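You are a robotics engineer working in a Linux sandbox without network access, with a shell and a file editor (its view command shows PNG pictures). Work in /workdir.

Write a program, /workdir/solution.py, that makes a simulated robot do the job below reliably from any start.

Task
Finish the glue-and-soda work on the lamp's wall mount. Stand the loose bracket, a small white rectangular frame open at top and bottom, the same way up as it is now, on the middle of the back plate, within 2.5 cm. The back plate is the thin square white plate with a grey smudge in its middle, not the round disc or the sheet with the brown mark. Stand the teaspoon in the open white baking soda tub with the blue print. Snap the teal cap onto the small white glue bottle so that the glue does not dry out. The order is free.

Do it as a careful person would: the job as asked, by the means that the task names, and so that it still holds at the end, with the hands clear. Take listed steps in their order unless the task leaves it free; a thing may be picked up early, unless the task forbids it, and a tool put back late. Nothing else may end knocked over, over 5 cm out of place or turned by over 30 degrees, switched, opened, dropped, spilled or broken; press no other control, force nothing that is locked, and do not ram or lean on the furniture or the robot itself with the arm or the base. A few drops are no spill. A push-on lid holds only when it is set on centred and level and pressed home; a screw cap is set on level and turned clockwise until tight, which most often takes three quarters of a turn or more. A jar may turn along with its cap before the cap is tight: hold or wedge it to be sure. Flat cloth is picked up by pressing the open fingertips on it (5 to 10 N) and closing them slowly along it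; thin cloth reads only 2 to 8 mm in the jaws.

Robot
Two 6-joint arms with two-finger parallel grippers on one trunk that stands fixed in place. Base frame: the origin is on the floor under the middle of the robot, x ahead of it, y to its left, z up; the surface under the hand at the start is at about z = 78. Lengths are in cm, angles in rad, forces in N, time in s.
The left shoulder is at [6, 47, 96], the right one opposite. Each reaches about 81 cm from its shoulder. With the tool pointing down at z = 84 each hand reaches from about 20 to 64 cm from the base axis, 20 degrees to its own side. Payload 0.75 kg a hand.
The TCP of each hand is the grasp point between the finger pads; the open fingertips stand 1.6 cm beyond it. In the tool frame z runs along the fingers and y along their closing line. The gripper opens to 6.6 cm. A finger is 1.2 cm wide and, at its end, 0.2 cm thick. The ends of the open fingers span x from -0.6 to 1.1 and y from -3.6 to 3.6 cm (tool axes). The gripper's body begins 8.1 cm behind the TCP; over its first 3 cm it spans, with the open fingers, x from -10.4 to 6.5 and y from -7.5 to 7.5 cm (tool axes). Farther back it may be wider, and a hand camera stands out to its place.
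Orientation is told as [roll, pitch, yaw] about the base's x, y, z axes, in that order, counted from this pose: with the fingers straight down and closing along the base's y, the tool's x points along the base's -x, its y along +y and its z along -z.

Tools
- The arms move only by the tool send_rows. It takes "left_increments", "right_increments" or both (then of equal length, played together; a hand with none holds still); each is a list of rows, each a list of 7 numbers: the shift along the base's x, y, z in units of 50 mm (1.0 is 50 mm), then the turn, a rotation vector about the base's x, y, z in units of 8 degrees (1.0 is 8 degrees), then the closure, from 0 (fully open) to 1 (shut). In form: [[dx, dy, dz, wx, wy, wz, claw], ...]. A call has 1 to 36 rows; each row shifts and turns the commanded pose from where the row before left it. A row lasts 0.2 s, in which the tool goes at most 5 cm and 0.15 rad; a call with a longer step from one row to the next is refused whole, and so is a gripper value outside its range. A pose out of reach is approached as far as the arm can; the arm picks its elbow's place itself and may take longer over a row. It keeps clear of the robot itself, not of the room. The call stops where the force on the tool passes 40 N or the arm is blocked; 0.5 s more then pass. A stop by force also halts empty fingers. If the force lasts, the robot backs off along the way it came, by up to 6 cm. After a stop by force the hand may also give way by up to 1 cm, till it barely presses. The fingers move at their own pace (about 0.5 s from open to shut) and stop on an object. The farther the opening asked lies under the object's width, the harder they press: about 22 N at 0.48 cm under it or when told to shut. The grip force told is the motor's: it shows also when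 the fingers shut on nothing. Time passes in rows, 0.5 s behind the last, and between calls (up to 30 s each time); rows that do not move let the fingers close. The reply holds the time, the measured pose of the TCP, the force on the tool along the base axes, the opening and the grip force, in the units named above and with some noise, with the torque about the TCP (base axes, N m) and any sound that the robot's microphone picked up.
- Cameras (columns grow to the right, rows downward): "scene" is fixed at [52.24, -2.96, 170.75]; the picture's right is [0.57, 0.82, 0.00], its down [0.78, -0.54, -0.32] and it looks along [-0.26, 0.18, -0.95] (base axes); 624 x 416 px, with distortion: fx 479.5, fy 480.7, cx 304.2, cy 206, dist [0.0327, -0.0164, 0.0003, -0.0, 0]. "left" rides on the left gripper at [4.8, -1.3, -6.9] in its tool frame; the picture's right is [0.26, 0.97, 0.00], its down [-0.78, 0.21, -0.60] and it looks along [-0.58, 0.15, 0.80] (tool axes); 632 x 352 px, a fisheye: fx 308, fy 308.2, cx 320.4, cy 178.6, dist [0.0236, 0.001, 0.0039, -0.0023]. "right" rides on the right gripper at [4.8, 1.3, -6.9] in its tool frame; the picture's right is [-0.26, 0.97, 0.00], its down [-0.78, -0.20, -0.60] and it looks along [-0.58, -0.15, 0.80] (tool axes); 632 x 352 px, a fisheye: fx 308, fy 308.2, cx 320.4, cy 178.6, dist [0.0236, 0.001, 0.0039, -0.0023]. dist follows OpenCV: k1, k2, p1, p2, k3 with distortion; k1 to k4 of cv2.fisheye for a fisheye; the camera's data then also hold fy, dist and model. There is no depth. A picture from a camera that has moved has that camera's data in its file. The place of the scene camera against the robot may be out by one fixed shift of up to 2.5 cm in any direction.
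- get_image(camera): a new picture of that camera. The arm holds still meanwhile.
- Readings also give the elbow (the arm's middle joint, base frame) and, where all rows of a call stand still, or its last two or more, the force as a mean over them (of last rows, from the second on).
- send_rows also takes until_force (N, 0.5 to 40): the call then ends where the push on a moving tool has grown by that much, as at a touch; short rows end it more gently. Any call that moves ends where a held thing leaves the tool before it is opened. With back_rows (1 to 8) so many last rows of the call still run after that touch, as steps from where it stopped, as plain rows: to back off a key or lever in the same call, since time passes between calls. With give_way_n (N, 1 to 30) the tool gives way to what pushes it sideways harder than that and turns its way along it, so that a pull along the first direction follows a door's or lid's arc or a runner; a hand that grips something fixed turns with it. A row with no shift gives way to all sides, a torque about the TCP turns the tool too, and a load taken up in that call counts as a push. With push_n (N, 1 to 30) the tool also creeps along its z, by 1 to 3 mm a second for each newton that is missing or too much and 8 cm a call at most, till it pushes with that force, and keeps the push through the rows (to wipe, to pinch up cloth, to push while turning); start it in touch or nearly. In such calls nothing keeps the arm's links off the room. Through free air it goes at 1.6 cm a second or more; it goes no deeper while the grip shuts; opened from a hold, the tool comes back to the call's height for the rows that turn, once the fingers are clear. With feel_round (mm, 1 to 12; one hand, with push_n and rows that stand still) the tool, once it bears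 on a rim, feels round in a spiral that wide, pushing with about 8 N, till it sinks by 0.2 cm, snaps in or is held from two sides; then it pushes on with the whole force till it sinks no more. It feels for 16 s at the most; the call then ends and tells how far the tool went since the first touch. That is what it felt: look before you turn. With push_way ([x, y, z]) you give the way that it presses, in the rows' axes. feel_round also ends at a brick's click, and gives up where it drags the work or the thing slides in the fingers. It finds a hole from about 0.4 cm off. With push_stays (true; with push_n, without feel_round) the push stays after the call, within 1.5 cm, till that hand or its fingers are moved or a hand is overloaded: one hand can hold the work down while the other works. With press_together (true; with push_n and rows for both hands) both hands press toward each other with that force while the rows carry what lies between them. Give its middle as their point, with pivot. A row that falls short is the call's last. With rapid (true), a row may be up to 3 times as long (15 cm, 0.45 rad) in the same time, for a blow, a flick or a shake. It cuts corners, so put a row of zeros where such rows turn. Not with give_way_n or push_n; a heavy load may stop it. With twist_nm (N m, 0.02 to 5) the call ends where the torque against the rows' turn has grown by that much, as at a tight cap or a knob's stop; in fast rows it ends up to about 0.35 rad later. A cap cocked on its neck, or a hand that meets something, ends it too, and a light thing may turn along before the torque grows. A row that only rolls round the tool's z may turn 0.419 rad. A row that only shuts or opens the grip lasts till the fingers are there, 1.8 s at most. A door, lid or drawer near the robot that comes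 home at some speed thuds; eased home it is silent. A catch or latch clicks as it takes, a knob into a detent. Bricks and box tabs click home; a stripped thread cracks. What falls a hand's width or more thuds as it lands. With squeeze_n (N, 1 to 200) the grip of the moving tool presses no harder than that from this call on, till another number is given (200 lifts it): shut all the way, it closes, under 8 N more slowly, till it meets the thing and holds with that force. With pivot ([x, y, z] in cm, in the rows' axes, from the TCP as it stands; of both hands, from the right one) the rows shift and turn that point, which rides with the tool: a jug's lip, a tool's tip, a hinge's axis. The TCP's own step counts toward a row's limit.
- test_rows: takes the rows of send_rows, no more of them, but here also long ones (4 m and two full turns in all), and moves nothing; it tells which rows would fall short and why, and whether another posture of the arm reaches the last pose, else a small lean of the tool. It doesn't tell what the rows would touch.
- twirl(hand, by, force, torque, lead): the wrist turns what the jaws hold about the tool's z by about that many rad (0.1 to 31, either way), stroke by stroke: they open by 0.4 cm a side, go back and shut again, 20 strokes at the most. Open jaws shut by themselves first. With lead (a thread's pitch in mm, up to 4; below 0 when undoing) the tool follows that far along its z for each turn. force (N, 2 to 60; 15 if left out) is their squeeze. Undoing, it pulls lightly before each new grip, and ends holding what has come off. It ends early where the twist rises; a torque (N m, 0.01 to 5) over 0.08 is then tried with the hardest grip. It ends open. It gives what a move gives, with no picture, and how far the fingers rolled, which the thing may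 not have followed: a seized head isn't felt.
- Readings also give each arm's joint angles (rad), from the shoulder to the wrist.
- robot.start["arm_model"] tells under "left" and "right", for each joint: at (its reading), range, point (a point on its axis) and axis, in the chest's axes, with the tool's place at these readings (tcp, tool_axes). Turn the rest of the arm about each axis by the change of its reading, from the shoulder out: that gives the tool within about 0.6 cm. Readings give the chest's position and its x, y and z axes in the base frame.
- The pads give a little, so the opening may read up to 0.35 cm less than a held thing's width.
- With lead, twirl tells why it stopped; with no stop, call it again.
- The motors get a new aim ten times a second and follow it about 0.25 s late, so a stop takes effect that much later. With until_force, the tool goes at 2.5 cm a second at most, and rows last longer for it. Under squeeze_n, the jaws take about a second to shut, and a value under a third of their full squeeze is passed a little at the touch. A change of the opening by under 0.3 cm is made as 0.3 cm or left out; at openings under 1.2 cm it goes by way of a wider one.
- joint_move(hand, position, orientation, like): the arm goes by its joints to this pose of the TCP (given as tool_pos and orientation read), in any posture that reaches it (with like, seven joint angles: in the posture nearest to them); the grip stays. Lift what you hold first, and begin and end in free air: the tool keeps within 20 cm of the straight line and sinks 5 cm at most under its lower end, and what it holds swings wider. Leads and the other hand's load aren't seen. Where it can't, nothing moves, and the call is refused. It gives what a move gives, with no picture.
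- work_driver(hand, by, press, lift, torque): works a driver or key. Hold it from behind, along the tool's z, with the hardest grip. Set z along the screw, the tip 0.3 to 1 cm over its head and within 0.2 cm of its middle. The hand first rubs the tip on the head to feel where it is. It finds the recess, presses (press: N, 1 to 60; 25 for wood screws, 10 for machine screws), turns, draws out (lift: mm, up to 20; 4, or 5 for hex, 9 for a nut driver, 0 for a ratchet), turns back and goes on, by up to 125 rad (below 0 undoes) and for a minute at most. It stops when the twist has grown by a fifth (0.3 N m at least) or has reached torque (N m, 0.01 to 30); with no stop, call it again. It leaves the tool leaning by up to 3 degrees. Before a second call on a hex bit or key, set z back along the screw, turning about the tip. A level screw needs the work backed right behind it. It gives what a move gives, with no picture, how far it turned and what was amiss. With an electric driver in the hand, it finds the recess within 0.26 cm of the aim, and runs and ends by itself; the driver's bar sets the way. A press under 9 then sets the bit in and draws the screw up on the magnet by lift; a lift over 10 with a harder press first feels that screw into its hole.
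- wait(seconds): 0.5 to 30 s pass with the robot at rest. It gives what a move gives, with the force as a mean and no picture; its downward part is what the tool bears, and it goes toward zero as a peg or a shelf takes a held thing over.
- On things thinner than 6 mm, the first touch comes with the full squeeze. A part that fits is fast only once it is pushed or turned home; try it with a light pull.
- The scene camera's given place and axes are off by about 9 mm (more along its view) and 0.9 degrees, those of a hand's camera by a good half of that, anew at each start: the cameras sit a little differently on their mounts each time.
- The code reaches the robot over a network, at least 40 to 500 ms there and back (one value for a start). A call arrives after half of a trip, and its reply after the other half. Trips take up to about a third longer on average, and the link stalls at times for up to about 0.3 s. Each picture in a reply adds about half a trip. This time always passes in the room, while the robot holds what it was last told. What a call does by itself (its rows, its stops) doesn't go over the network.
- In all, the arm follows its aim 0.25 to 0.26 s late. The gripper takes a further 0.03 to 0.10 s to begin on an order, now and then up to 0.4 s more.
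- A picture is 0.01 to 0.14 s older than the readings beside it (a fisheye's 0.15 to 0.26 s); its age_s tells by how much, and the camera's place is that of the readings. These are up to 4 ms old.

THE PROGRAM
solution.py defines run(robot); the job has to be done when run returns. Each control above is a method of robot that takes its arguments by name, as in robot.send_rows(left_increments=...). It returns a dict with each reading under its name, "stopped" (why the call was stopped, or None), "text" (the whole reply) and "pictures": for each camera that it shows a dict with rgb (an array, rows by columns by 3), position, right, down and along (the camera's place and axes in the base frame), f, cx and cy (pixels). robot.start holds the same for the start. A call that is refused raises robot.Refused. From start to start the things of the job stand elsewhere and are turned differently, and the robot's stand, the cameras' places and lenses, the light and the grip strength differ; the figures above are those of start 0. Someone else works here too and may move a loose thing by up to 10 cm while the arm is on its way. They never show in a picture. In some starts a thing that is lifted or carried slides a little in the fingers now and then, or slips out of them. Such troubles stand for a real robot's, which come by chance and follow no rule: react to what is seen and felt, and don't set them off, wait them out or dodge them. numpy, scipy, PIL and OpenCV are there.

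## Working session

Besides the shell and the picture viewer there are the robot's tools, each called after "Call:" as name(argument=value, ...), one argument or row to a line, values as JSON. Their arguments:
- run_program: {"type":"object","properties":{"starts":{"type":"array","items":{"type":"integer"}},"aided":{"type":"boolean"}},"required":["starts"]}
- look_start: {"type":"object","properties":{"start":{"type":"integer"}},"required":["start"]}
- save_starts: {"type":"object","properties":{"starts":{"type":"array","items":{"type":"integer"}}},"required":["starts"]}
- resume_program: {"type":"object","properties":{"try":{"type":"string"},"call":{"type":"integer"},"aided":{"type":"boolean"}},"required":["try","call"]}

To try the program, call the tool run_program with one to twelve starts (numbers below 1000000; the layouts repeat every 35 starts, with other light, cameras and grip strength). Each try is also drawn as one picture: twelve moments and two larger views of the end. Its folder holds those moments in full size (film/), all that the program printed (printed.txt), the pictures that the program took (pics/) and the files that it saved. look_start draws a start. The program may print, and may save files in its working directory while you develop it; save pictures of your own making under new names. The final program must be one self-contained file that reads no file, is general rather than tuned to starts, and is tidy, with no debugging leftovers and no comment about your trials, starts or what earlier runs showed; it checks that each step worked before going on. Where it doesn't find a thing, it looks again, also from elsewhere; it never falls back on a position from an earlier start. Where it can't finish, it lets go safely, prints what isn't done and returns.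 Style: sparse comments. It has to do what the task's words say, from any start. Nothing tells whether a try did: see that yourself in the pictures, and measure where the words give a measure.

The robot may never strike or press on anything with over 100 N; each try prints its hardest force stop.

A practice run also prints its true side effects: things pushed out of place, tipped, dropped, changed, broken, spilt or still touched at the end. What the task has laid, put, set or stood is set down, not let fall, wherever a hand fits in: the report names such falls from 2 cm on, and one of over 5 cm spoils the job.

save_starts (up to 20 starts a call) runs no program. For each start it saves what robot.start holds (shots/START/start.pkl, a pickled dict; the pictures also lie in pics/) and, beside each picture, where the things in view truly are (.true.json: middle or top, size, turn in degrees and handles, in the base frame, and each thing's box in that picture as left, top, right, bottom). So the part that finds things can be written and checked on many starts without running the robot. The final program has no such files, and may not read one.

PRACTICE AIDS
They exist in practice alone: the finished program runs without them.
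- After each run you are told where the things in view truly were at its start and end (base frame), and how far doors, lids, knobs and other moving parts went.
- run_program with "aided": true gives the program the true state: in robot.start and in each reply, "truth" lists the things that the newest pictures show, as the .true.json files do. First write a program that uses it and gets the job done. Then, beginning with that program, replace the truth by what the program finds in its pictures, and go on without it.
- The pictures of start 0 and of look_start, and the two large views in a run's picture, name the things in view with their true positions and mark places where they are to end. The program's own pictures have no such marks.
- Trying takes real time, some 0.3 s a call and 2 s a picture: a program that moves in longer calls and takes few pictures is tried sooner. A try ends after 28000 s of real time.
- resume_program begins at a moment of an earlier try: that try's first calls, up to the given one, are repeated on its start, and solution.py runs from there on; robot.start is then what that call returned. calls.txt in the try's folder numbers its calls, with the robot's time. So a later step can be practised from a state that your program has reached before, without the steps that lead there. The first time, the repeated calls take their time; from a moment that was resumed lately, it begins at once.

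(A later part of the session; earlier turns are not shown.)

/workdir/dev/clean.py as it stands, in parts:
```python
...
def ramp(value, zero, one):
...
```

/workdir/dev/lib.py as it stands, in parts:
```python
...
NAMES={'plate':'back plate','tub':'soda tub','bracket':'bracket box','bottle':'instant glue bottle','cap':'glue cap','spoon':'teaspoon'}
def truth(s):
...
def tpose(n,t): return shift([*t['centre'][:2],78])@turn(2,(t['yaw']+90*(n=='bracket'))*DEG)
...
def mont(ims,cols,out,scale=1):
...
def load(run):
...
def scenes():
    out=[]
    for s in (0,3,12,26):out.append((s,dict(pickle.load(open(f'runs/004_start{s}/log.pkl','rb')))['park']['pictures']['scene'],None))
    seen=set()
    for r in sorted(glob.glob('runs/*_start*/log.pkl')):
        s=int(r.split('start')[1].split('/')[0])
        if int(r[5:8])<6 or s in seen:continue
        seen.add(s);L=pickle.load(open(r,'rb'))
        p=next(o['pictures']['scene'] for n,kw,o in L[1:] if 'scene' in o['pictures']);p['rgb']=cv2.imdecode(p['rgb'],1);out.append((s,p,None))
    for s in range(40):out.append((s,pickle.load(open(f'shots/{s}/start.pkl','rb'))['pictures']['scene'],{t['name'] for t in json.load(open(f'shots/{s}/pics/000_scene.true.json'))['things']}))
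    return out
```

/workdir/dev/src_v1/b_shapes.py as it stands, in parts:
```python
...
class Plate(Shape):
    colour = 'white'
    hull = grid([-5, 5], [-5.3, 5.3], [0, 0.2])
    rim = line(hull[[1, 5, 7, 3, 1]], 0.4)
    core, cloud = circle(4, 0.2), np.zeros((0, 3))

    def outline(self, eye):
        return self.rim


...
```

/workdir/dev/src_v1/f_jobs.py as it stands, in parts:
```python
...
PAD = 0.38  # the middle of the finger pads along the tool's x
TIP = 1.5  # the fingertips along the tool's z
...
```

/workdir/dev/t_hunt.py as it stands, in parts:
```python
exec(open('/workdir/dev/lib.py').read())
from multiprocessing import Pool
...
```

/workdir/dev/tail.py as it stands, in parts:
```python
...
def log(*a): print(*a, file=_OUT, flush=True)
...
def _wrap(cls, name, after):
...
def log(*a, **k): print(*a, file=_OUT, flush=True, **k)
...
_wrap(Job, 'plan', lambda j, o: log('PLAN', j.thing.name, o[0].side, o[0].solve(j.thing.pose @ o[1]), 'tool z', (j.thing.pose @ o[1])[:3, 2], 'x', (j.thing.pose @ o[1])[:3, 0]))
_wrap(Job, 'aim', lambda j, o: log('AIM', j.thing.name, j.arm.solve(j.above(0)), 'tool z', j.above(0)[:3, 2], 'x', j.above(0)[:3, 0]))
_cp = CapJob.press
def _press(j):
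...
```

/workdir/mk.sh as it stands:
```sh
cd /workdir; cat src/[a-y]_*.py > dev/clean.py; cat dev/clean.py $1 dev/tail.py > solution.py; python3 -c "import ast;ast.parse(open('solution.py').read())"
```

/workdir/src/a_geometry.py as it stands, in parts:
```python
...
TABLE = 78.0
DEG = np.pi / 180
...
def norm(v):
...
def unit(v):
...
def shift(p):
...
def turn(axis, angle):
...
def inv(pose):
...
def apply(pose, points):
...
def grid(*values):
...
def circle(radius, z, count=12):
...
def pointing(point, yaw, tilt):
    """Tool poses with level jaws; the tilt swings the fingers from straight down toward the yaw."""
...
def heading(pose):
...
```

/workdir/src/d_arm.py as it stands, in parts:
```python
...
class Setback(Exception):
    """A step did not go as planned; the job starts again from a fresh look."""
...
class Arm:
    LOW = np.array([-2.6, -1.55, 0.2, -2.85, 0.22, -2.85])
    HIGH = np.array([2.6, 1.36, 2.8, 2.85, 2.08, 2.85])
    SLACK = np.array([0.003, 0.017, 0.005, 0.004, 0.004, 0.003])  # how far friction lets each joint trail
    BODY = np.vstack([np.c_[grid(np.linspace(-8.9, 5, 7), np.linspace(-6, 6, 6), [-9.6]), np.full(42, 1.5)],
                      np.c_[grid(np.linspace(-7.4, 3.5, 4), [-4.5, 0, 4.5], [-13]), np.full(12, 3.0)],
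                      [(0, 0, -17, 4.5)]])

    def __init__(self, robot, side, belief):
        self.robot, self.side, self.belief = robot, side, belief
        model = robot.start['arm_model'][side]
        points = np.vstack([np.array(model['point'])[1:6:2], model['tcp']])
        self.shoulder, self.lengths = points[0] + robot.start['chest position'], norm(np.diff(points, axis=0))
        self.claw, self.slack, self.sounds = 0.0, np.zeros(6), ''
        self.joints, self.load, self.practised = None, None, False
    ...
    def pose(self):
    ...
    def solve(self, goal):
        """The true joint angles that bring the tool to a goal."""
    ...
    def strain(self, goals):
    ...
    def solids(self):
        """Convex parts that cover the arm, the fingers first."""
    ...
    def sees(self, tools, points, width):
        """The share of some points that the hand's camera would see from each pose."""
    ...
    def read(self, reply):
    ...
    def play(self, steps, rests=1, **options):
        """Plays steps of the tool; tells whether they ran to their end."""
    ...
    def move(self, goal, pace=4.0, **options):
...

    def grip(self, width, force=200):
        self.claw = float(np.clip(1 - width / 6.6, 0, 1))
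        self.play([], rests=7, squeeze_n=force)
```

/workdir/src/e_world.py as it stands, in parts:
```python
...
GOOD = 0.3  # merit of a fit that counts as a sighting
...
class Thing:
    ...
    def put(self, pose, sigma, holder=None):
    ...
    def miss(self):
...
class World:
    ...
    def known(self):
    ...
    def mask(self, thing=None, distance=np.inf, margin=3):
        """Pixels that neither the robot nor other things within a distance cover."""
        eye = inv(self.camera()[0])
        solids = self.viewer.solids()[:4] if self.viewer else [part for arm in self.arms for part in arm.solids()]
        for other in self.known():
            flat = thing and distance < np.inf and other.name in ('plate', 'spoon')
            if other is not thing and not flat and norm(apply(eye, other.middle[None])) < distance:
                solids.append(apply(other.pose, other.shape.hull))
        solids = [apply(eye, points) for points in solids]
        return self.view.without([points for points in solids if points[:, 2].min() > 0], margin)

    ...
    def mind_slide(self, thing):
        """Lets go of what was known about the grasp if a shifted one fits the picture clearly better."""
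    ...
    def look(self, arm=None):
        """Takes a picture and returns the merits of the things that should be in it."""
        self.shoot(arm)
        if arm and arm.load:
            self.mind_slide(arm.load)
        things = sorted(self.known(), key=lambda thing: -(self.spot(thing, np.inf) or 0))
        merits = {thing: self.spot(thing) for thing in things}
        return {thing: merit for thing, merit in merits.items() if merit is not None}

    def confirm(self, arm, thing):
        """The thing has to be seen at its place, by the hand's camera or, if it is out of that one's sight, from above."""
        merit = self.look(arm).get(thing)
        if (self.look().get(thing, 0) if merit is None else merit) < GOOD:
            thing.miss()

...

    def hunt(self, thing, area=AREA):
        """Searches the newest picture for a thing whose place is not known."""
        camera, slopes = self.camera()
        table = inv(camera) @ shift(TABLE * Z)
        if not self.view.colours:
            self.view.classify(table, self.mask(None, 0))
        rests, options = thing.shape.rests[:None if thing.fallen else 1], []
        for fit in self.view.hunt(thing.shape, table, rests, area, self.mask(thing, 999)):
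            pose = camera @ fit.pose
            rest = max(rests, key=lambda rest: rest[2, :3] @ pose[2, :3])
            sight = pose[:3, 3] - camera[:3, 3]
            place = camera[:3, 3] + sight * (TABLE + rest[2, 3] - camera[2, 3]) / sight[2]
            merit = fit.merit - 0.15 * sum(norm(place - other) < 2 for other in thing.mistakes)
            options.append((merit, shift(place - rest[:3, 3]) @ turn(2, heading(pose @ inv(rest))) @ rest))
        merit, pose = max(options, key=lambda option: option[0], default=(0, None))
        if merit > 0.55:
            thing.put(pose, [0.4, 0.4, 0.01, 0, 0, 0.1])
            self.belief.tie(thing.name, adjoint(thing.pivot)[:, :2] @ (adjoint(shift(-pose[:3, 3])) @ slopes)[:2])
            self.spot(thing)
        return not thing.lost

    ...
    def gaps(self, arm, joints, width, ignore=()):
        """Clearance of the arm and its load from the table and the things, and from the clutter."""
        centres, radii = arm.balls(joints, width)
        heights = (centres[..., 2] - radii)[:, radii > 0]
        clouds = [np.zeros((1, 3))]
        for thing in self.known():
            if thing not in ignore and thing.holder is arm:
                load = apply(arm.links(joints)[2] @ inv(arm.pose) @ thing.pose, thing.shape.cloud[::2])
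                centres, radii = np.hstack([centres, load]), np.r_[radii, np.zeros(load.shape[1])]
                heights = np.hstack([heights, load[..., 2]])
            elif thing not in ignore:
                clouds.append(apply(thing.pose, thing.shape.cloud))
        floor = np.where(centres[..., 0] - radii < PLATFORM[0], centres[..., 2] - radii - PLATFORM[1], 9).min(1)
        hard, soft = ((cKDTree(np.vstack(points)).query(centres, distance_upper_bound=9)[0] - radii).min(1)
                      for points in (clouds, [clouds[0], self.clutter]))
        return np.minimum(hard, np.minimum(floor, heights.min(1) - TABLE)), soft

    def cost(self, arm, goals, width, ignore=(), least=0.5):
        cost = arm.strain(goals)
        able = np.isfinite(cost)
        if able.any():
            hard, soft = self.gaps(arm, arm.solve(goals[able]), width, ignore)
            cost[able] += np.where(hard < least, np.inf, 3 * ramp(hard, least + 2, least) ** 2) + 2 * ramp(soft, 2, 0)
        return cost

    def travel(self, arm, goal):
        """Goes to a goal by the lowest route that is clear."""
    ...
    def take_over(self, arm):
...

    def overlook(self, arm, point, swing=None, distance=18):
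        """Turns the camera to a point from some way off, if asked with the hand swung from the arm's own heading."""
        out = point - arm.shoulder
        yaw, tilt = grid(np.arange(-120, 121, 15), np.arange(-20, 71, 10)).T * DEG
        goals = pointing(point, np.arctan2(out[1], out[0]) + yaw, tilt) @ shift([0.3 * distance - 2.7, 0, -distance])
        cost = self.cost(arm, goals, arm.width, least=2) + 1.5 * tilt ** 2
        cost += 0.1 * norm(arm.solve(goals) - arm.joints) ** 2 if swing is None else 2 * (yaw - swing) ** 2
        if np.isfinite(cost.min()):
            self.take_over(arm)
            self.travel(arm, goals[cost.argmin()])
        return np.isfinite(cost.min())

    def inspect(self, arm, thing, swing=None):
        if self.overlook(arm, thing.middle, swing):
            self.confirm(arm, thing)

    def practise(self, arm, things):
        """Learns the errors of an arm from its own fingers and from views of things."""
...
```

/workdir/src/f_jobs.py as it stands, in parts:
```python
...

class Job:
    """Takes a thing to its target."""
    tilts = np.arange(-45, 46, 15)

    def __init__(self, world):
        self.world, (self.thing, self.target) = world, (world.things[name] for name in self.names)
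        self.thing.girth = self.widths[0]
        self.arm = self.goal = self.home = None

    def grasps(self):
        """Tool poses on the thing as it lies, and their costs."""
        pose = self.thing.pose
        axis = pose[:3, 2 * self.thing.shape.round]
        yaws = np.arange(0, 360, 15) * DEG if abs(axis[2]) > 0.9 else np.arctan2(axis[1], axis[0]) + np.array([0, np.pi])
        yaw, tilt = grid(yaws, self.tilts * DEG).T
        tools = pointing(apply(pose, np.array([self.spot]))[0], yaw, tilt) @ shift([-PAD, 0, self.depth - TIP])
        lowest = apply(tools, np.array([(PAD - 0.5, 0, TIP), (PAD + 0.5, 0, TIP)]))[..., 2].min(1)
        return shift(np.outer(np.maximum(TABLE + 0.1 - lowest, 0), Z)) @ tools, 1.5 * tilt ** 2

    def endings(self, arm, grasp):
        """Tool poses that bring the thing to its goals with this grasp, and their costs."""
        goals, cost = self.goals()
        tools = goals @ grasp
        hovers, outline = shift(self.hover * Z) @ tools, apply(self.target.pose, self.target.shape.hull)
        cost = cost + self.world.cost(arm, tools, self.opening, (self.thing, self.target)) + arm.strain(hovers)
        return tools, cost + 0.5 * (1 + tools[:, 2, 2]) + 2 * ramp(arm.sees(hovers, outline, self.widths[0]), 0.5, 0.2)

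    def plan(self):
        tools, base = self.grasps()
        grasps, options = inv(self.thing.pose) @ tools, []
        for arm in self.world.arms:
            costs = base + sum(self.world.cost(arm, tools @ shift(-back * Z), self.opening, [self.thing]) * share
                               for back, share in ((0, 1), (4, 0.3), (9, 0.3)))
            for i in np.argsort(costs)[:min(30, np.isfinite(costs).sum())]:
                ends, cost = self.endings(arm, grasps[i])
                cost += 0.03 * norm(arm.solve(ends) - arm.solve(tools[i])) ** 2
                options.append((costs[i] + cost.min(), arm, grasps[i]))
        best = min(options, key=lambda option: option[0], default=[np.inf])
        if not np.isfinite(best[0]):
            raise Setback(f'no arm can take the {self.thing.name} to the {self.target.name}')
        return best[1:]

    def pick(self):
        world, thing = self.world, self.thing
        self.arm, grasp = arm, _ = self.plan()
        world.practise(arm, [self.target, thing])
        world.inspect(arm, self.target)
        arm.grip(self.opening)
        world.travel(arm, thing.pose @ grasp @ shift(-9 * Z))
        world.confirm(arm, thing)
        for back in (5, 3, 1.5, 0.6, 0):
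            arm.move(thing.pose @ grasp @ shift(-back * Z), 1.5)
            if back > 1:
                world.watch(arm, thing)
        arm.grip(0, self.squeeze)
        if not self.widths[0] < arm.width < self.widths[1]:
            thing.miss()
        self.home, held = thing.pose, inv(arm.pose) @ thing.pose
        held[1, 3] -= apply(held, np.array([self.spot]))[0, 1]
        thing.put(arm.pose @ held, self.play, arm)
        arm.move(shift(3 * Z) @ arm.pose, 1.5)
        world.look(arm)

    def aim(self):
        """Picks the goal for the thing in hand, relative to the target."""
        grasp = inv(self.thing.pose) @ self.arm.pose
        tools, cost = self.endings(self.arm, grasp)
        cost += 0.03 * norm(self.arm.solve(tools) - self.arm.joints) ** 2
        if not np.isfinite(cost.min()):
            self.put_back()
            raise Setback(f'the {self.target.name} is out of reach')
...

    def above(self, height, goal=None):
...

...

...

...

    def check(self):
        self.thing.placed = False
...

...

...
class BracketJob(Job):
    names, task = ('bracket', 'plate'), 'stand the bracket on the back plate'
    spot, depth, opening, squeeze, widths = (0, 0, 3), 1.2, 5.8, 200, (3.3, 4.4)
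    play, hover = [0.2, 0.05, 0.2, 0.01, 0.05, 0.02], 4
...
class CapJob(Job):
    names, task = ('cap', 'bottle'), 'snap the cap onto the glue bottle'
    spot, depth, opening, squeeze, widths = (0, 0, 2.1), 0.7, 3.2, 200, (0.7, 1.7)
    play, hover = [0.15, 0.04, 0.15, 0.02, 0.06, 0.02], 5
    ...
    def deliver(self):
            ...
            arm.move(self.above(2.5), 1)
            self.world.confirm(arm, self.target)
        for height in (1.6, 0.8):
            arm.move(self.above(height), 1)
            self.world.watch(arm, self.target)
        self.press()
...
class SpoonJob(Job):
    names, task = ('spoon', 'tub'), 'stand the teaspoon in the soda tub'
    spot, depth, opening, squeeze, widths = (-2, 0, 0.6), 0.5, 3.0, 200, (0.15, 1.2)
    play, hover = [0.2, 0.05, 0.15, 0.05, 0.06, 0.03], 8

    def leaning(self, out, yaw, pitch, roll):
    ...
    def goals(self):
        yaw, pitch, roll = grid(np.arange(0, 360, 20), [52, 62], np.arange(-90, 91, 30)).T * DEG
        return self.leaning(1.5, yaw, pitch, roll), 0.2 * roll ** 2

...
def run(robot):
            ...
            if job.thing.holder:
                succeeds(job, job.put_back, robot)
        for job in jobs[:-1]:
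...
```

```bash
cd /workdir && cat > dev/t_plan.py <<'E'
exec(open('/workdir/dev/lib.py').read())
class Fake:pass
for s in (map(int,sys.argv[1:]) if len(sys.argv)>1 else range(35)):
    R=Fake();R.start=pickle.load(open(f'shots/{s}/start.pkl','rb'));W=World(R);T=truth(s);o=f'{s:2d}'
    for t in W.things.values():t.put(tpose(t.name,T[NAMES[t.name]]),np.zeros(6))
    for K in (BracketJob,CapJob,SpoonJob):
        j=K(W);t0=time.time()
        try:
            a,g=j.plan();p=j.thing.pose@g;e,c=j.endings(a,g);k=(c+.03*norm(a.solve(e)-a.solve(p))**2).argmin();e=e[k]
            see=a.sees((shift(j.hover*Z)@e)[None],apply(j.target.pose,j.target.shape.hull),j.widths[0])[0]
            o+=f' | {a.side[0]}{np.arccos(-p[2,2])/DEG:3.0f}>{np.arccos(-e[2,2])/DEG:2.0f} g{min(9,W.gaps(a,a.solve(p)[None],j.opening,[j.thing])[0][0]):.1f} c{c[k]:.1f} v{see:.1f}'+(f" {'+-'[int(g[0,0]<0)]}x" if K is SpoonJob else '')
            j.thing.put(e@inv(g),np.zeros(6))
        except Setback as x:o+=' | '+str(x)
    print(o)
E
time python3 dev/t_plan.py
```

```text
 0 | l  0> 0 g9.0 c0.0 v0.8 | l  0> 0 g2.6 c0.0 v1.0 | r  0>58 g9.0 c2.7 v0.0 -x
 1 | l  0> 0 g9.0 c0.0 v0.8 | r  0> 0 g6.4 c0.0 v1.0 | r  0>52 g5.9 c2.4 v0.0 -x
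 2 | l  0> 0 g9.0 c0.0 v0.5 | l  0> 0 g2.5 c0.0 v1.0 | r  0>52 g3.1 c2.4 v0.0 +x
 3 | l  0> 0 g1.9 c0.0 v0.5 | l  0> 0 g2.9 c0.0 v1.0 | r 15>37 g6.4 c2.1 v0.0 +x
 4 | l 15>15 g1.7 c0.0 v0.8 | l 15>15 g2.2 c0.0 v0.8 | r 45>39 g3.5 c1.2 v0.4 -x
 5 | l  0> 0 g9.0 c0.0 v0.8 | r  0> 0 g3.9 c0.0 v1.0 | r 30>31 g6.2 c1.1 v0.4 -x
 6 | l  0> 0 g6.4 c0.0 v0.8 | l 15>15 g2.7 c0.0 v0.9 | r 45>21 g3.5 c0.4 v0.5 -x
 7 | l  0> 0 g6.2 c0.0 v0.8 | r 30>30 g7.3 c1.2 v0.3 | r  0>52 g2.8 c2.3 v0.0 +x
 8 | l  0> 0 g4.4 c0.0 v0.8 | r 15>15 g2.8 c0.0 v0.8 | r  0>58 g3.4 c2.6 v0.0 -x
 9 | l  0> 0 g3.9 c0.0 v0.8 | l  0> 0 g2.4 c0.0 v1.0 | r 45>21 g3.5 c0.2 v0.6 -x
10 | l  0> 0 g2.3 c0.0 v0.8 | l  0> 0 g3.0 c0.0 v1.0 | r  0>52 g9.0 c2.4 v0.0 +x
11 | l  0> 0 g3.2 c0.0 v0.5 | r 15>15 g3.1 c0.0 v0.9 | r 15>37 g7.0 c2.1 v0.0 +x
12 | l  0> 0 g4.5 c0.0 v0.8 | r 15>15 g4.8 c0.0 v0.8 | r  0>52 g2.7 c2.3 v0.0 +x
13 | l  0> 0 g3.1 c0.0 v0.8 | l  0> 0 g2.6 c0.0 v1.0 | r 15>47 g2.9 c2.3 v0.0 +x
14 | l  0> 0 g9.0 c0.0 v0.8 | l  0> 0 g2.6 c0.0 v1.0 | r 15>63 g6.4 c3.2 v0.0 +x
15 | l  0> 0 g5.2 c0.0 v0.8 | r 15>15 g9.0 c0.0 v0.8 | r 45>39 g3.5 c0.5 v0.6 -x
16 | l  0> 0 g5.8 c0.0 v0.5 | l  0> 0 g2.5 c0.0 v1.0 | r 45> 7 g3.5 c0.1 v0.6 -x
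17 | l  0> 0 g0.5 c0.0 v0.8 | r  0> 0 g4.2 c0.0 v1.0 | r 45>21 g2.8 c0.2 v0.5 -x
18 | l  0> 0 g5.2 c0.0 v0.5 | r 15>15 g9.0 c0.0 v0.8 | r 15>37 g7.0 c2.1 v0.0 +x
19 | l  0> 0 g5.4 c0.0 v0.7 | r  0> 0 g2.7 c0.0 v1.0 | r  0>58 g6.4 c2.4 v0.0 -x
20 | l  0> 0 g9.0 c0.0 v0.8 | l  0> 0 g2.5 c0.0 v1.0 | r 45>21 g3.5 c0.3 v0.5 -x
21 | l  0> 0 g7.5 c0.0 v0.8 | r 15>15 g9.0 c0.0 v0.8 | r 30>49 g2.7 c2.0 v0.3 -x
22 | l  0> 0 g3.0 c0.0 v0.8 | r 15>15 g9.0 c0.0 v0.9 | r  0>58 g3.9 c2.5 v0.0 -x
23 | l  0> 0 g9.0 c0.0 v0.8 | l  0> 0 g2.6 c0.0 v1.0 | r 45>21 g3.5 c0.2 v0.5 -x
24 | l  0> 0 g9.0 c0.0 v0.8 | r  0> 0 g9.0 c0.0 v1.0 | r  0>52 g2.1 c2.4 v0.0 -x
25 | l  0> 0 g3.0 c0.0 v0.8 | l  0> 0 g2.5 c0.0 v1.0 | r 45>21 g3.5 c0.2 v0.6 -x
26 | l  0> 0 g6.0 c0.0 v0.8 | l 15>15 g2.0 c0.0 v0.8 | r 45>21 g3.5 c0.2 v0.5 -x
27 | l  0> 0 g5.7 c0.0 v0.5 | l  0> 0 g2.6 c0.0 v1.0 | r 30>49 g6.2 c2.4 v0.4 -x
28 | l 15>15 g9.0 c0.1 v0.8 | r 15>15 g7.1 c0.0 v0.8 | no arm can take the spoon to the tub
29 | l  0> 0 g9.0 c0.0 v0.8 | r 15>15 g3.1 c0.0 v0.9 | r  0>52 g2.5 c2.7 v0.0 +x
30 | l  0> 0 g9.0 c0.0 v0.8 | r 15>15 g1.7 c0.2 v0.9 | r 15>37 g7.0 c2.1 v0.0 +x
31 | l 15>15 g2.1 c0.0 v0.8 | l 15>15 g2.4 c0.0 v0.8 | r  0>52 g2.9 c2.4 v0.0 -x
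32 | l  0> 0 g4.9 c0.0 v0.8 | r 15>15 g2.5 c0.0 v0.9 | r 15>47 g7.0 c2.2 v0.0 +x
33 | l 15>15 g4.4 c0.0 v0.5 | r  0> 0 g7.5 c0.0 v1.0 | r 30>31 g2.4 c0.9 v0.4 -x
34 | l  0> 0 g9.0 c0.0 v0.8 | l 15>15 g3.4 c0.0 v0.8 | r  0>72 g0.7 c4.5 v0.0 +x
real	0m18.355s
user	0m18.352s
sys	0m0.148s
```

```bash
cd /workdir && python3 - <<'E'
p='src/f_jobs.py';s=open(p).read()
a=s.index('class Job:');b=s.index('    def check(self):')
s=s[:a]+'''class Job:
    """Takes a thing to its target."""

    def __init__(self, world):
        self.world, (self.thing, self.target) = world, (world.things[name] for name in self.names)
        self.thing.girth = self.widths[0]
        self.arm = self.goal = None

    def grasps(self, pose):
        """Tool poses on the thing, and their costs."""
        axis = pose[:3, 2 * self.thing.shape.round]
        yaws = np.arange(0, 360, 15) * DEG if abs(axis[2]) > 0.9 else np.arctan2(axis[1], axis[0]) + np.array([0, np.pi])
        yaw, tilt = grid(yaws, np.arange(-45, 46, 15) * DEG).T
        tools = pointing(apply(pose, np.array([self.spot]))[0], yaw, tilt) @ shift([-PAD, 0, self.depth - TIP])
        lowest = apply(tools, np.array([(PAD - 0.5, 0, TIP), (PAD + 0.5, 0, TIP)]))[..., 2].min(1)
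        return shift(np.outer(np.maximum(TABLE + 0.1 - lowest, 0), Z)) @ tools, 1.5 * tilt ** 2

    def endings(self, arm, grasp, joints, goals, cost):
        """What it costs to bring the thing to each goal with a grasp."""
        tools = goals @ grasp
        hovers, outline = shift(self.hover * Z) @ tools, apply(self.target.pose, self.target.shape.hull)
        cost = cost + self.world.cost(arm, tools, self.opening, [self.thing]) + arm.strain(hovers)
        cost += 0.5 * (1 + tools[:, 2, 2]) + 0.03 * norm(arm.solve(tools) - joints) ** 2
        return cost + ramp(arm.sees(hovers, outline, self.widths[0]), 0.5, 0.2)

    def ways(self, pose, goals, cost):
        """Arms with grasps on the thing at a pose, and for each a row of costs, one to a goal."""
        tools, base = self.grasps(pose)
        ways, table = [None], [np.full(len(goals), np.inf)]
        for arm in self.world.arms:
            costs = base + sum(self.world.cost(arm, tools @ shift(-back * Z), self.opening, [self.thing]) * share
                               for back, share in ((0, 1), (4, 0.3), (9, 0.3)))
            for i in np.argsort(costs)[:min(30, np.isfinite(costs).sum())]:
                ways.append((arm, inv(pose) @ tools[i]))
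                table.append(costs[i] + self.endings(*ways[-1], arm.solve(tools[i]), goals, cost))
        return ways, np.array(table)

    def stops(self):
        """Free places on the table to set the thing down at, and their costs."""
        x, y, yaw = grid(np.arange(29, 54, 4), np.arange(-32, 33, 4), np.arange(0, 360, 45) * DEG)[::3].T
        stops = shift(np.c_[x, y, 0 * x + TABLE]) @ turn(2, yaw)
        cost = 0.03 * sum(norm(stops[:, :3, 3] - thing.middle) for thing in (self.thing, self.target))
        free = self.world.room(self.thing, stops) > 3
        return stops[free], cost[free]

    def relay(self, stops, cost):
        """The stop that is cheapest together with the way on from it."""
        cheap = np.argsort(cost)[:min(90, np.isfinite(cost).sum()):3]
        if not len(cheap):
            raise Setback(f'no arm can move the {self.thing.name}')
        return min(cheap, key=lambda i: cost[i] + min(99, self.ways(stops[i], *self.goals())[1].min()))

    def plan(self):
        """The arm and the grasp that lead to the target, or else to a stop on the way."""
        ways, table = self.ways(self.thing.pose, *self.goals())
        if np.isfinite(table.min()):
            return ways[table.min(1).argmin()]
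        stops, cost = self.stops()
        ways, table = self.ways(self.thing.pose, stops, cost)
        return ways[table[:, self.relay(stops, table.min(0))].argmin()]

    def pick(self):
        world, thing = self.world, self.thing
        self.arm, grasp = arm, _ = self.plan()
        world.practise(arm, [self.target, thing])
        world.inspect(arm, self.target)
        arm.grip(self.opening)
        world.travel(arm, thing.pose @ grasp @ shift(-9 * Z))
        world.confirm(thing, arm)
        for back in (5, 3, 1.5, 0.6, 0):
            arm.move(thing.pose @ grasp @ shift(-back * Z), 1.5)
            if back > 1:
                world.watch(thing, arm)
        arm.grip(0)
        if not self.widths[0] < arm.width < self.widths[1]:
            thing.miss()
        held = inv(arm.pose) @ thing.pose
        held[1, 3] -= apply(held, np.array([self.spot]))[0, 1]
        thing.put(arm.pose @ held, self.play, arm)
        arm.move(shift(3 * Z) @ arm.pose, 1.5)
        world.look(arm)

    def in_hand(self, goals, cost):
        return self.endings(self.arm, inv(self.thing.pose) @ self.arm.pose, self.arm.joints, goals, cost)

    def above(self, height, goal=None):
        goal = self.target.pose @ self.goal if goal is None else goal
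        return shift(height * Z) @ goal @ inv(self.thing.pose) @ self.arm.pose

    def approach(self, heights):
        """Carries the thing over its goal and down, looking before each step; the other hand may have to help see."""
        world, arm, (goals, cost) = self.world, self.arm, self.goals()
        cost = self.in_hand(goals, cost)
        if not np.isfinite(cost.min()):
            self.set_aside()
            raise Setback(f'the {self.thing.name} has to be taken anew')
        self.goal, eyes = inv(self.target.pose) @ goals[cost.argmin()], [arm]
        if self.needs_watching:
            eyes += [other for other in world.arms if other is not arm and world.observe(other, self.target)]
        world.travel(arm, self.above(self.hover))
        world.confirm(self.target, *eyes)
        for height in heights:
            arm.move(self.above(height), 1.5)
            world.watch(self.target, *eyes)

    def let_go(self):
        arm = self.arm
        self.thing.put(self.thing.pose, [0.3, 0.3, 0.2, 0.03, 0.03, 0.05])
        arm.grip(self.opening)
        arm.move(shift(7 * unit(Z - 0.5 * arm.pose[:3, 2])) @ arm.pose, 1.5)

    def set_aside(self):
        stops, cost = self.stops()
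        stop = stops[self.relay(stops, self.in_hand(stops, cost))]
        self.world.travel(self.arm, self.above(4, stop))
        for height in (1.5, 0.5, 0):
            self.world.look(self.arm)
            self.arm.move(self.above(height, stop), 1)
        self.let_go()

'''+s[b:]
s=s.replace('''    """Takes a thing to its target."""
''','''    """Takes a thing to its target."""
    needs_watching = False
''')
s=s.replace("spot, depth, opening, squeeze, widths = (0, 0, 3), 1.2, 5.8, 200, (3.3, 4.4)","spot, depth, opening, widths = (0, 0, 3), 1.2, 5.8, (3.3, 4.4)")
s=s.replace("spot, depth, opening, squeeze, widths = (0, 0, 2.1), 0.7, 3.2, 200, (0.7, 1.7)","spot, depth, opening, widths = (0, 0, 2.1), 0.7, 3.2, (0.7, 1.7)")
s=s.replace("spot, depth, opening, squeeze, widths = (-2, 0, 0.6), 0.5, 3.0, 200, (0.15, 1.2)","spot, depth, opening, widths = (-2, 0, 0.6), 0.5, 3.0, (0.15, 1.2)")
s=s.replace("    play, hover = [0.2, 0.05, 0.15, 0.05, 0.06, 0.03], 8\n","    play, hover, needs_watching = [0.2, 0.05, 0.15, 0.05, 0.06, 0.03], 8, True\n")
s=s.replace("self.world.confirm(arm, self.target)","self.world.confirm(self.target, arm)").replace("self.world.watch(arm, self.target)","self.world.watch(self.target, arm)")
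s=s.replace("job.put_back","job.set_aside").replace("[52, 62], np.arange(-90, 91, 30)","[52, 62, 72], np.arange(-90, 91, 30)").replace("return self.leaning(1.5, yaw, pitch, roll), 0.2 * roll ** 2","return self.leaning(3.1 / np.tan(pitch) - 0.7, yaw, pitch, roll), 0.2 * roll ** 2")
open(p,'w').write(s)

p='src/e_world.py';s=open(p).read()
a=s.index('    def confirm(self');b=s.index('    def hunt(self')
s=s[:a]+'''    def sighting(self, thing, arms):
        """The best merit of a thing in the pictures of some hands, or None if none of them has it in sight."""
        return max((merits[thing] for merits in map(self.look, arms) if thing in merits), default=None)

    def confirm(self, thing, *arms):
        """The thing has to be seen at its place, if not by the hands then from above."""
        merit = self.sighting(thing, arms)
        if (self.look().get(thing, 0) if merit is None else merit) < GOOD:
            thing.miss()

    def watch(self, thing, *arms):
        """The thing must not be plainly gone."""
        merit = self.sighting(thing, arms)
        if merit is not None and merit < GOOD / 2:
            thing.miss()

'''+s[b:]
s=s.replace("self.confirm(arm, thing)","self.confirm(thing, arm)")
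s=s.replace('''        solids = self.viewer.solids()[:4] if self.viewer else [part for arm in self.arms for part in arm.solids()]
''','''        solids = [part for arm in self.arms for part in arm.solids()[:4 if arm is self.viewer else None]]
''')
s=s.replace('''        if arm and arm.load:
            self.mind_slide(arm.load)
''','''        for thing in self.known():
            if thing.holder and arm:
                self.mind_slide(thing)
''')
s=s.replace('''    def cost(self, arm, goals''','''    def room(self, thing, poses):
        """Clearance of a thing at each pose from all else on the table."""
        others = [apply(other.pose, other.shape.cloud) for other in self.known() if other is not thing]
        points = apply(poses, thing.shape.hull)
        gaps = cKDTree(np.vstack([self.clutter, *others])).query(points)[0]
        return np.minimum(gaps, points[..., 0] - self.AREA[0]).min(1)

    def cost(self, arm, goals''')
a=s.index('    def overlook(self');b=s.index('    def inspect(self')
s=s[:a]+'''    def overlook(self, arm, point, swing=None, distance=18, slant=0):
        """Turns the camera to a point from some way off, if asked with the hand swung from the arm's own heading."""
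        out = point - arm.shoulder
        yaw, tilt = grid(np.arange(-120, 121, 15), np.arange(-20, 71, 10)).T * DEG
        goals = pointing(point, np.arctan2(out[1], out[0]) + yaw, tilt) @ shift([0.3 * distance - 2.7, 0, -distance])
        cost = self.cost(arm, goals, arm.width, least=2) + 1.5 * (tilt - slant) ** 2 + 99 * (tilt < slant - 0.4)
        cost += 0.1 * norm(arm.solve(goals) - arm.joints) ** 2 if swing is None else 2 * (yaw - swing) ** 2
        if cost.min() < 99:
            if not slant:
                self.take_over(arm)
            self.travel(arm, goals[cost.argmin()])
        return cost.min() < 99

    def observe(self, arm, thing):
        """Posts a hand to watch a thing from its own side, out of the other one's way."""
        return self.overlook(arm, thing.middle + 4 * Z, 0, 27, 0.9)

'''+s[b:]
open(p,'w').write(s)
p='src/d_arm.py';s=open(p).read()
s=s.replace("[(0, 0, -17, 4.5)]])","[(0, 0, -17, 4.5), (4.8, 0, -8.2, 2.5)]])")
s=s.replace('''    def grip(self, width, force=200):''','''    def grip(self, width):''').replace("self.play([], rests=7, squeeze_n=force)","self.play([], rests=6)")
open(p,'w').write(s)
p='src/b_shapes.py';s=open(p).read()
s=s.replace("core, cloud = circle(4, 0.2), np.zeros((0, 3))","core, cloud = circle(4, 0.2), grid(np.linspace(-5, 5, 8), np.linspace(-5.3, 5.3, 8), [0])")
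open(p,'w').write(s)
p='dev/tail.py';s=open(p).read()
s=s.replace("_wrap(Job, 'aim', lambda j, o: log(","_wrap(Job, 'approach', lambda j, o, h: log(")
s=s.replace("_cp = CapJob.press","_wrap(Job, 'relay', lambda j, i, stops, c: log('RELAY', j.thing.name, stops[i][:3, 3], round(heading(stops[i]) / DEG)))\n_cp = CapJob.press")
open(p,'w').write(s)
E
cat > dev/t_plan.py <<'E'
exec(open('/workdir/dev/lib.py').read())
class Fake:pass
for s in (map(int,sys.argv[1:]) if len(sys.argv)>1 else range(35)):
    R=Fake();R.start=pickle.load(open(f'shots/{s}/start.pkl','rb'));W=World(R);T=truth(s);o=f'{s:2d}'
    for t in W.things.values():t.put(tpose(t.name,T[NAMES[t.name]]),np.zeros(6))
    for K in (BracketJob,CapJob,SpoonJob):
        j=K(W);t0=time.time()
        try:
          for leg in range(3):
            a,g=j.plan();p=j.thing.pose@g;G,c=j.goals();c=j.endings(a,g,a.solve(p),G,c);k=c.argmin();e=G[k]@g
            if not np.isfinite(c[k]):
                S,c=j.stops();k=j.relay(S,j.endings(a,g,a.solve(p),S,c));o+=f' | {a.side[0]} relay {S[k][:2,3]} {time.time()-t0:.0f}s';j.thing.put(S[k],np.zeros(6));continue
            see=a.sees((shift(j.hover*Z)@e)[None],apply(j.target.pose,j.target.shape.hull),j.widths[0])[0]
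            if K is SpoonJob or leg:o+=f' | {a.side[0]}{np.arccos(-p[2,2])/DEG:3.0f}>{np.arccos(-e[2,2])/DEG:2.0f} g{min(9,W.gaps(a,a.solve(p)[None],j.opening,[j.thing])[0][0]):.1f}/{min(9,W.gaps(a,a.solve(e)[None],j.opening,[j.thing])[0][0]):.1f} c{c[k]:.1f} v{see:.1f}'+(f" {'+-'[int(g[0,0]<0)]}x pitch {np.arcsin(-G[k][2,0])/DEG:.0f}" if K is SpoonJob else '')
            j.thing.put(e@inv(g),np.zeros(6));break
        except Setback as x:o+=' | '+str(x)
    print(o)
E
sh mk.sh; time python3 dev/t_plan.py
```

```text
 0 | r 15>57 g6.0/1.7 c2.4 v0.0 -x pitch 72
 1 | r 15>57 g3.1/1.7 c2.0 v0.0 -x pitch 72
 2 | r 15>57 g2.8/1.6 c2.1 v0.0 -x pitch 72
 3 | r 30>42 g3.8/1.7 c1.8 v0.0 +x pitch 72
 4 | r 15>57 g7.0/1.6 c2.2 v0.0 +x pitch 72
 5 | r 30>42 g3.8/1.7 c1.8 v0.0 +x pitch 72
 6 | r 30>42 g3.6/1.7 c1.7 v0.0 +x pitch 72
 7 | r 15>57 g2.2/1.7 c2.1 v0.0 +x pitch 72
 8 | r  0>72 g3.4/1.6 c2.6 v0.0 -x pitch 72
 9 | r 30>42 g3.8/1.7 c1.8 v0.0 +x pitch 72
10 | r  0>72 g6.7/1.6 c2.5 v0.0 -x pitch 72
11 | r 30>42 g3.8/1.7 c1.8 v0.0 +x pitch 72
12 | r 15>57 g6.0/1.6 c2.1 v0.0 -x pitch 72
13 | r 15>57 g2.9/1.7 c2.1 v0.0 +x pitch 72
14 | r 15>60 g6.0/1.4 c3.4 v0.0 +x pitch 72
15 | r 15>57 g5.4/1.6 c2.2 v0.0 -x pitch 72
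16 | r 15>57 g6.0/1.7 c2.1 v0.0 -x pitch 72
17 | r 30>42 g3.1/1.7 c1.7 v0.0 +x pitch 72
18 | r 30>42 g3.8/1.7 c1.7 v0.0 +x pitch 72
19 | r  0>72 g6.5/1.6 c2.3 v0.0 -x pitch 72
20 | r 15>57 g6.0/1.7 c2.1 v0.0 -x pitch 72
21 | r 15>57 g2.7/1.6 c2.6 v0.0 +x pitch 72
22 | r  0>72 g3.0/1.6 c2.5 v0.0 -x pitch 72
23 | r 30>42 g3.8/1.7 c1.8 v0.0 +x pitch 72
24 | r  0>72 g2.1/1.6 c2.3 v0.0 -x pitch 72
25 | r 15>57 g6.0/1.6 c2.1 v0.0 -x pitch 72
26 | r 15>57 g6.0/1.7 c2.1 v0.0 -x pitch 72
27 | r 15>67 g6.0/1.3 c3.8 v0.0 -x pitch 72
28 | no arm can move the spoon
29 | r  0>72 g2.9/1.6 c2.6 v0.0 -x pitch 72
30 | r 15>57 g7.0/1.7 c2.1 v0.0 +x pitch 72
31 | r  0>72 g2.9/1.6 c2.3 v0.0 -x pitch 72
32 | r 30>42 g3.8/1.7 c1.8 v0.0 +x pitch 72
33 | r 15>57 g5.4/1.6 c2.1 v0.0 -x pitch 72
34 | r  0>81 g0.7/1.0 c5.6 v0.0 +x pitch 72
real	0m38.214s
user	0m37.854s
sys	0m0.141s
```

```bash
cd /workdir && cat > /tmp/t.py <<'E'
exec(open('/workdir/dev/lib.py').read())
ims=[]
for s in (28,34,17,14):
    T=truth(s);print(s,{n:(T[NAMES[n]]['centre'][:2],T[NAMES[n]]['yaw']) for n in NAMES})
    ims.append(pickle.load(open(f'shots/{s}/start.pkl','rb'))['pictures']['scene']['rgb'])
mont(ims,2,'pics/a.png')
E
python3 /tmp/t.py
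```

```text
28 {'plate': ([46.7, 7.1], 164.0), 'tub': ([49.8, -10.1], -93.0), 'bracket': ([33.4, 23.0], -90.0), 'bottle': ([28.1, -14.9], -53.0), 'cap': ([33.0, 5.0], -90.0), 'spoon': ([51.9, -18.6], -171.0)}
34 {'plate': ([42.2, 15.1], -163.0), 'tub': ([63.8, 3.1], 97.0), 'bracket': ([33.5, 25.8], -90.0), 'bottle': ([37.0, -0.7], -158.0), 'cap': ([33.0, 10.0], -90.0), 'spoon': ([43.8, -7.5], -78.0)}
17 {'plate': ([40.5, 25.8], 174.0), 'tub': ([46.4, 1.3], -31.0), 'bracket': ([47.6, 12.1], -90.0), 'bottle': ([25.6, -15.6], 167.0), 'cap': ([33.0, 0.0], -90.0), 'spoon': ([39.9, -20.2], -65.0)}
14 {'plate': ([43.1, 38.5], -25.0), 'tub': ([60.4, 3.6], 98.0), 'bracket': ([31.5, 30.6], -90.0), 'bottle': ([35.6, 0.6], -128.0), 'cap': ([33.0, 10.0], -90.0), 'spoon': ([49.0, -17.5], -65.0)}
```

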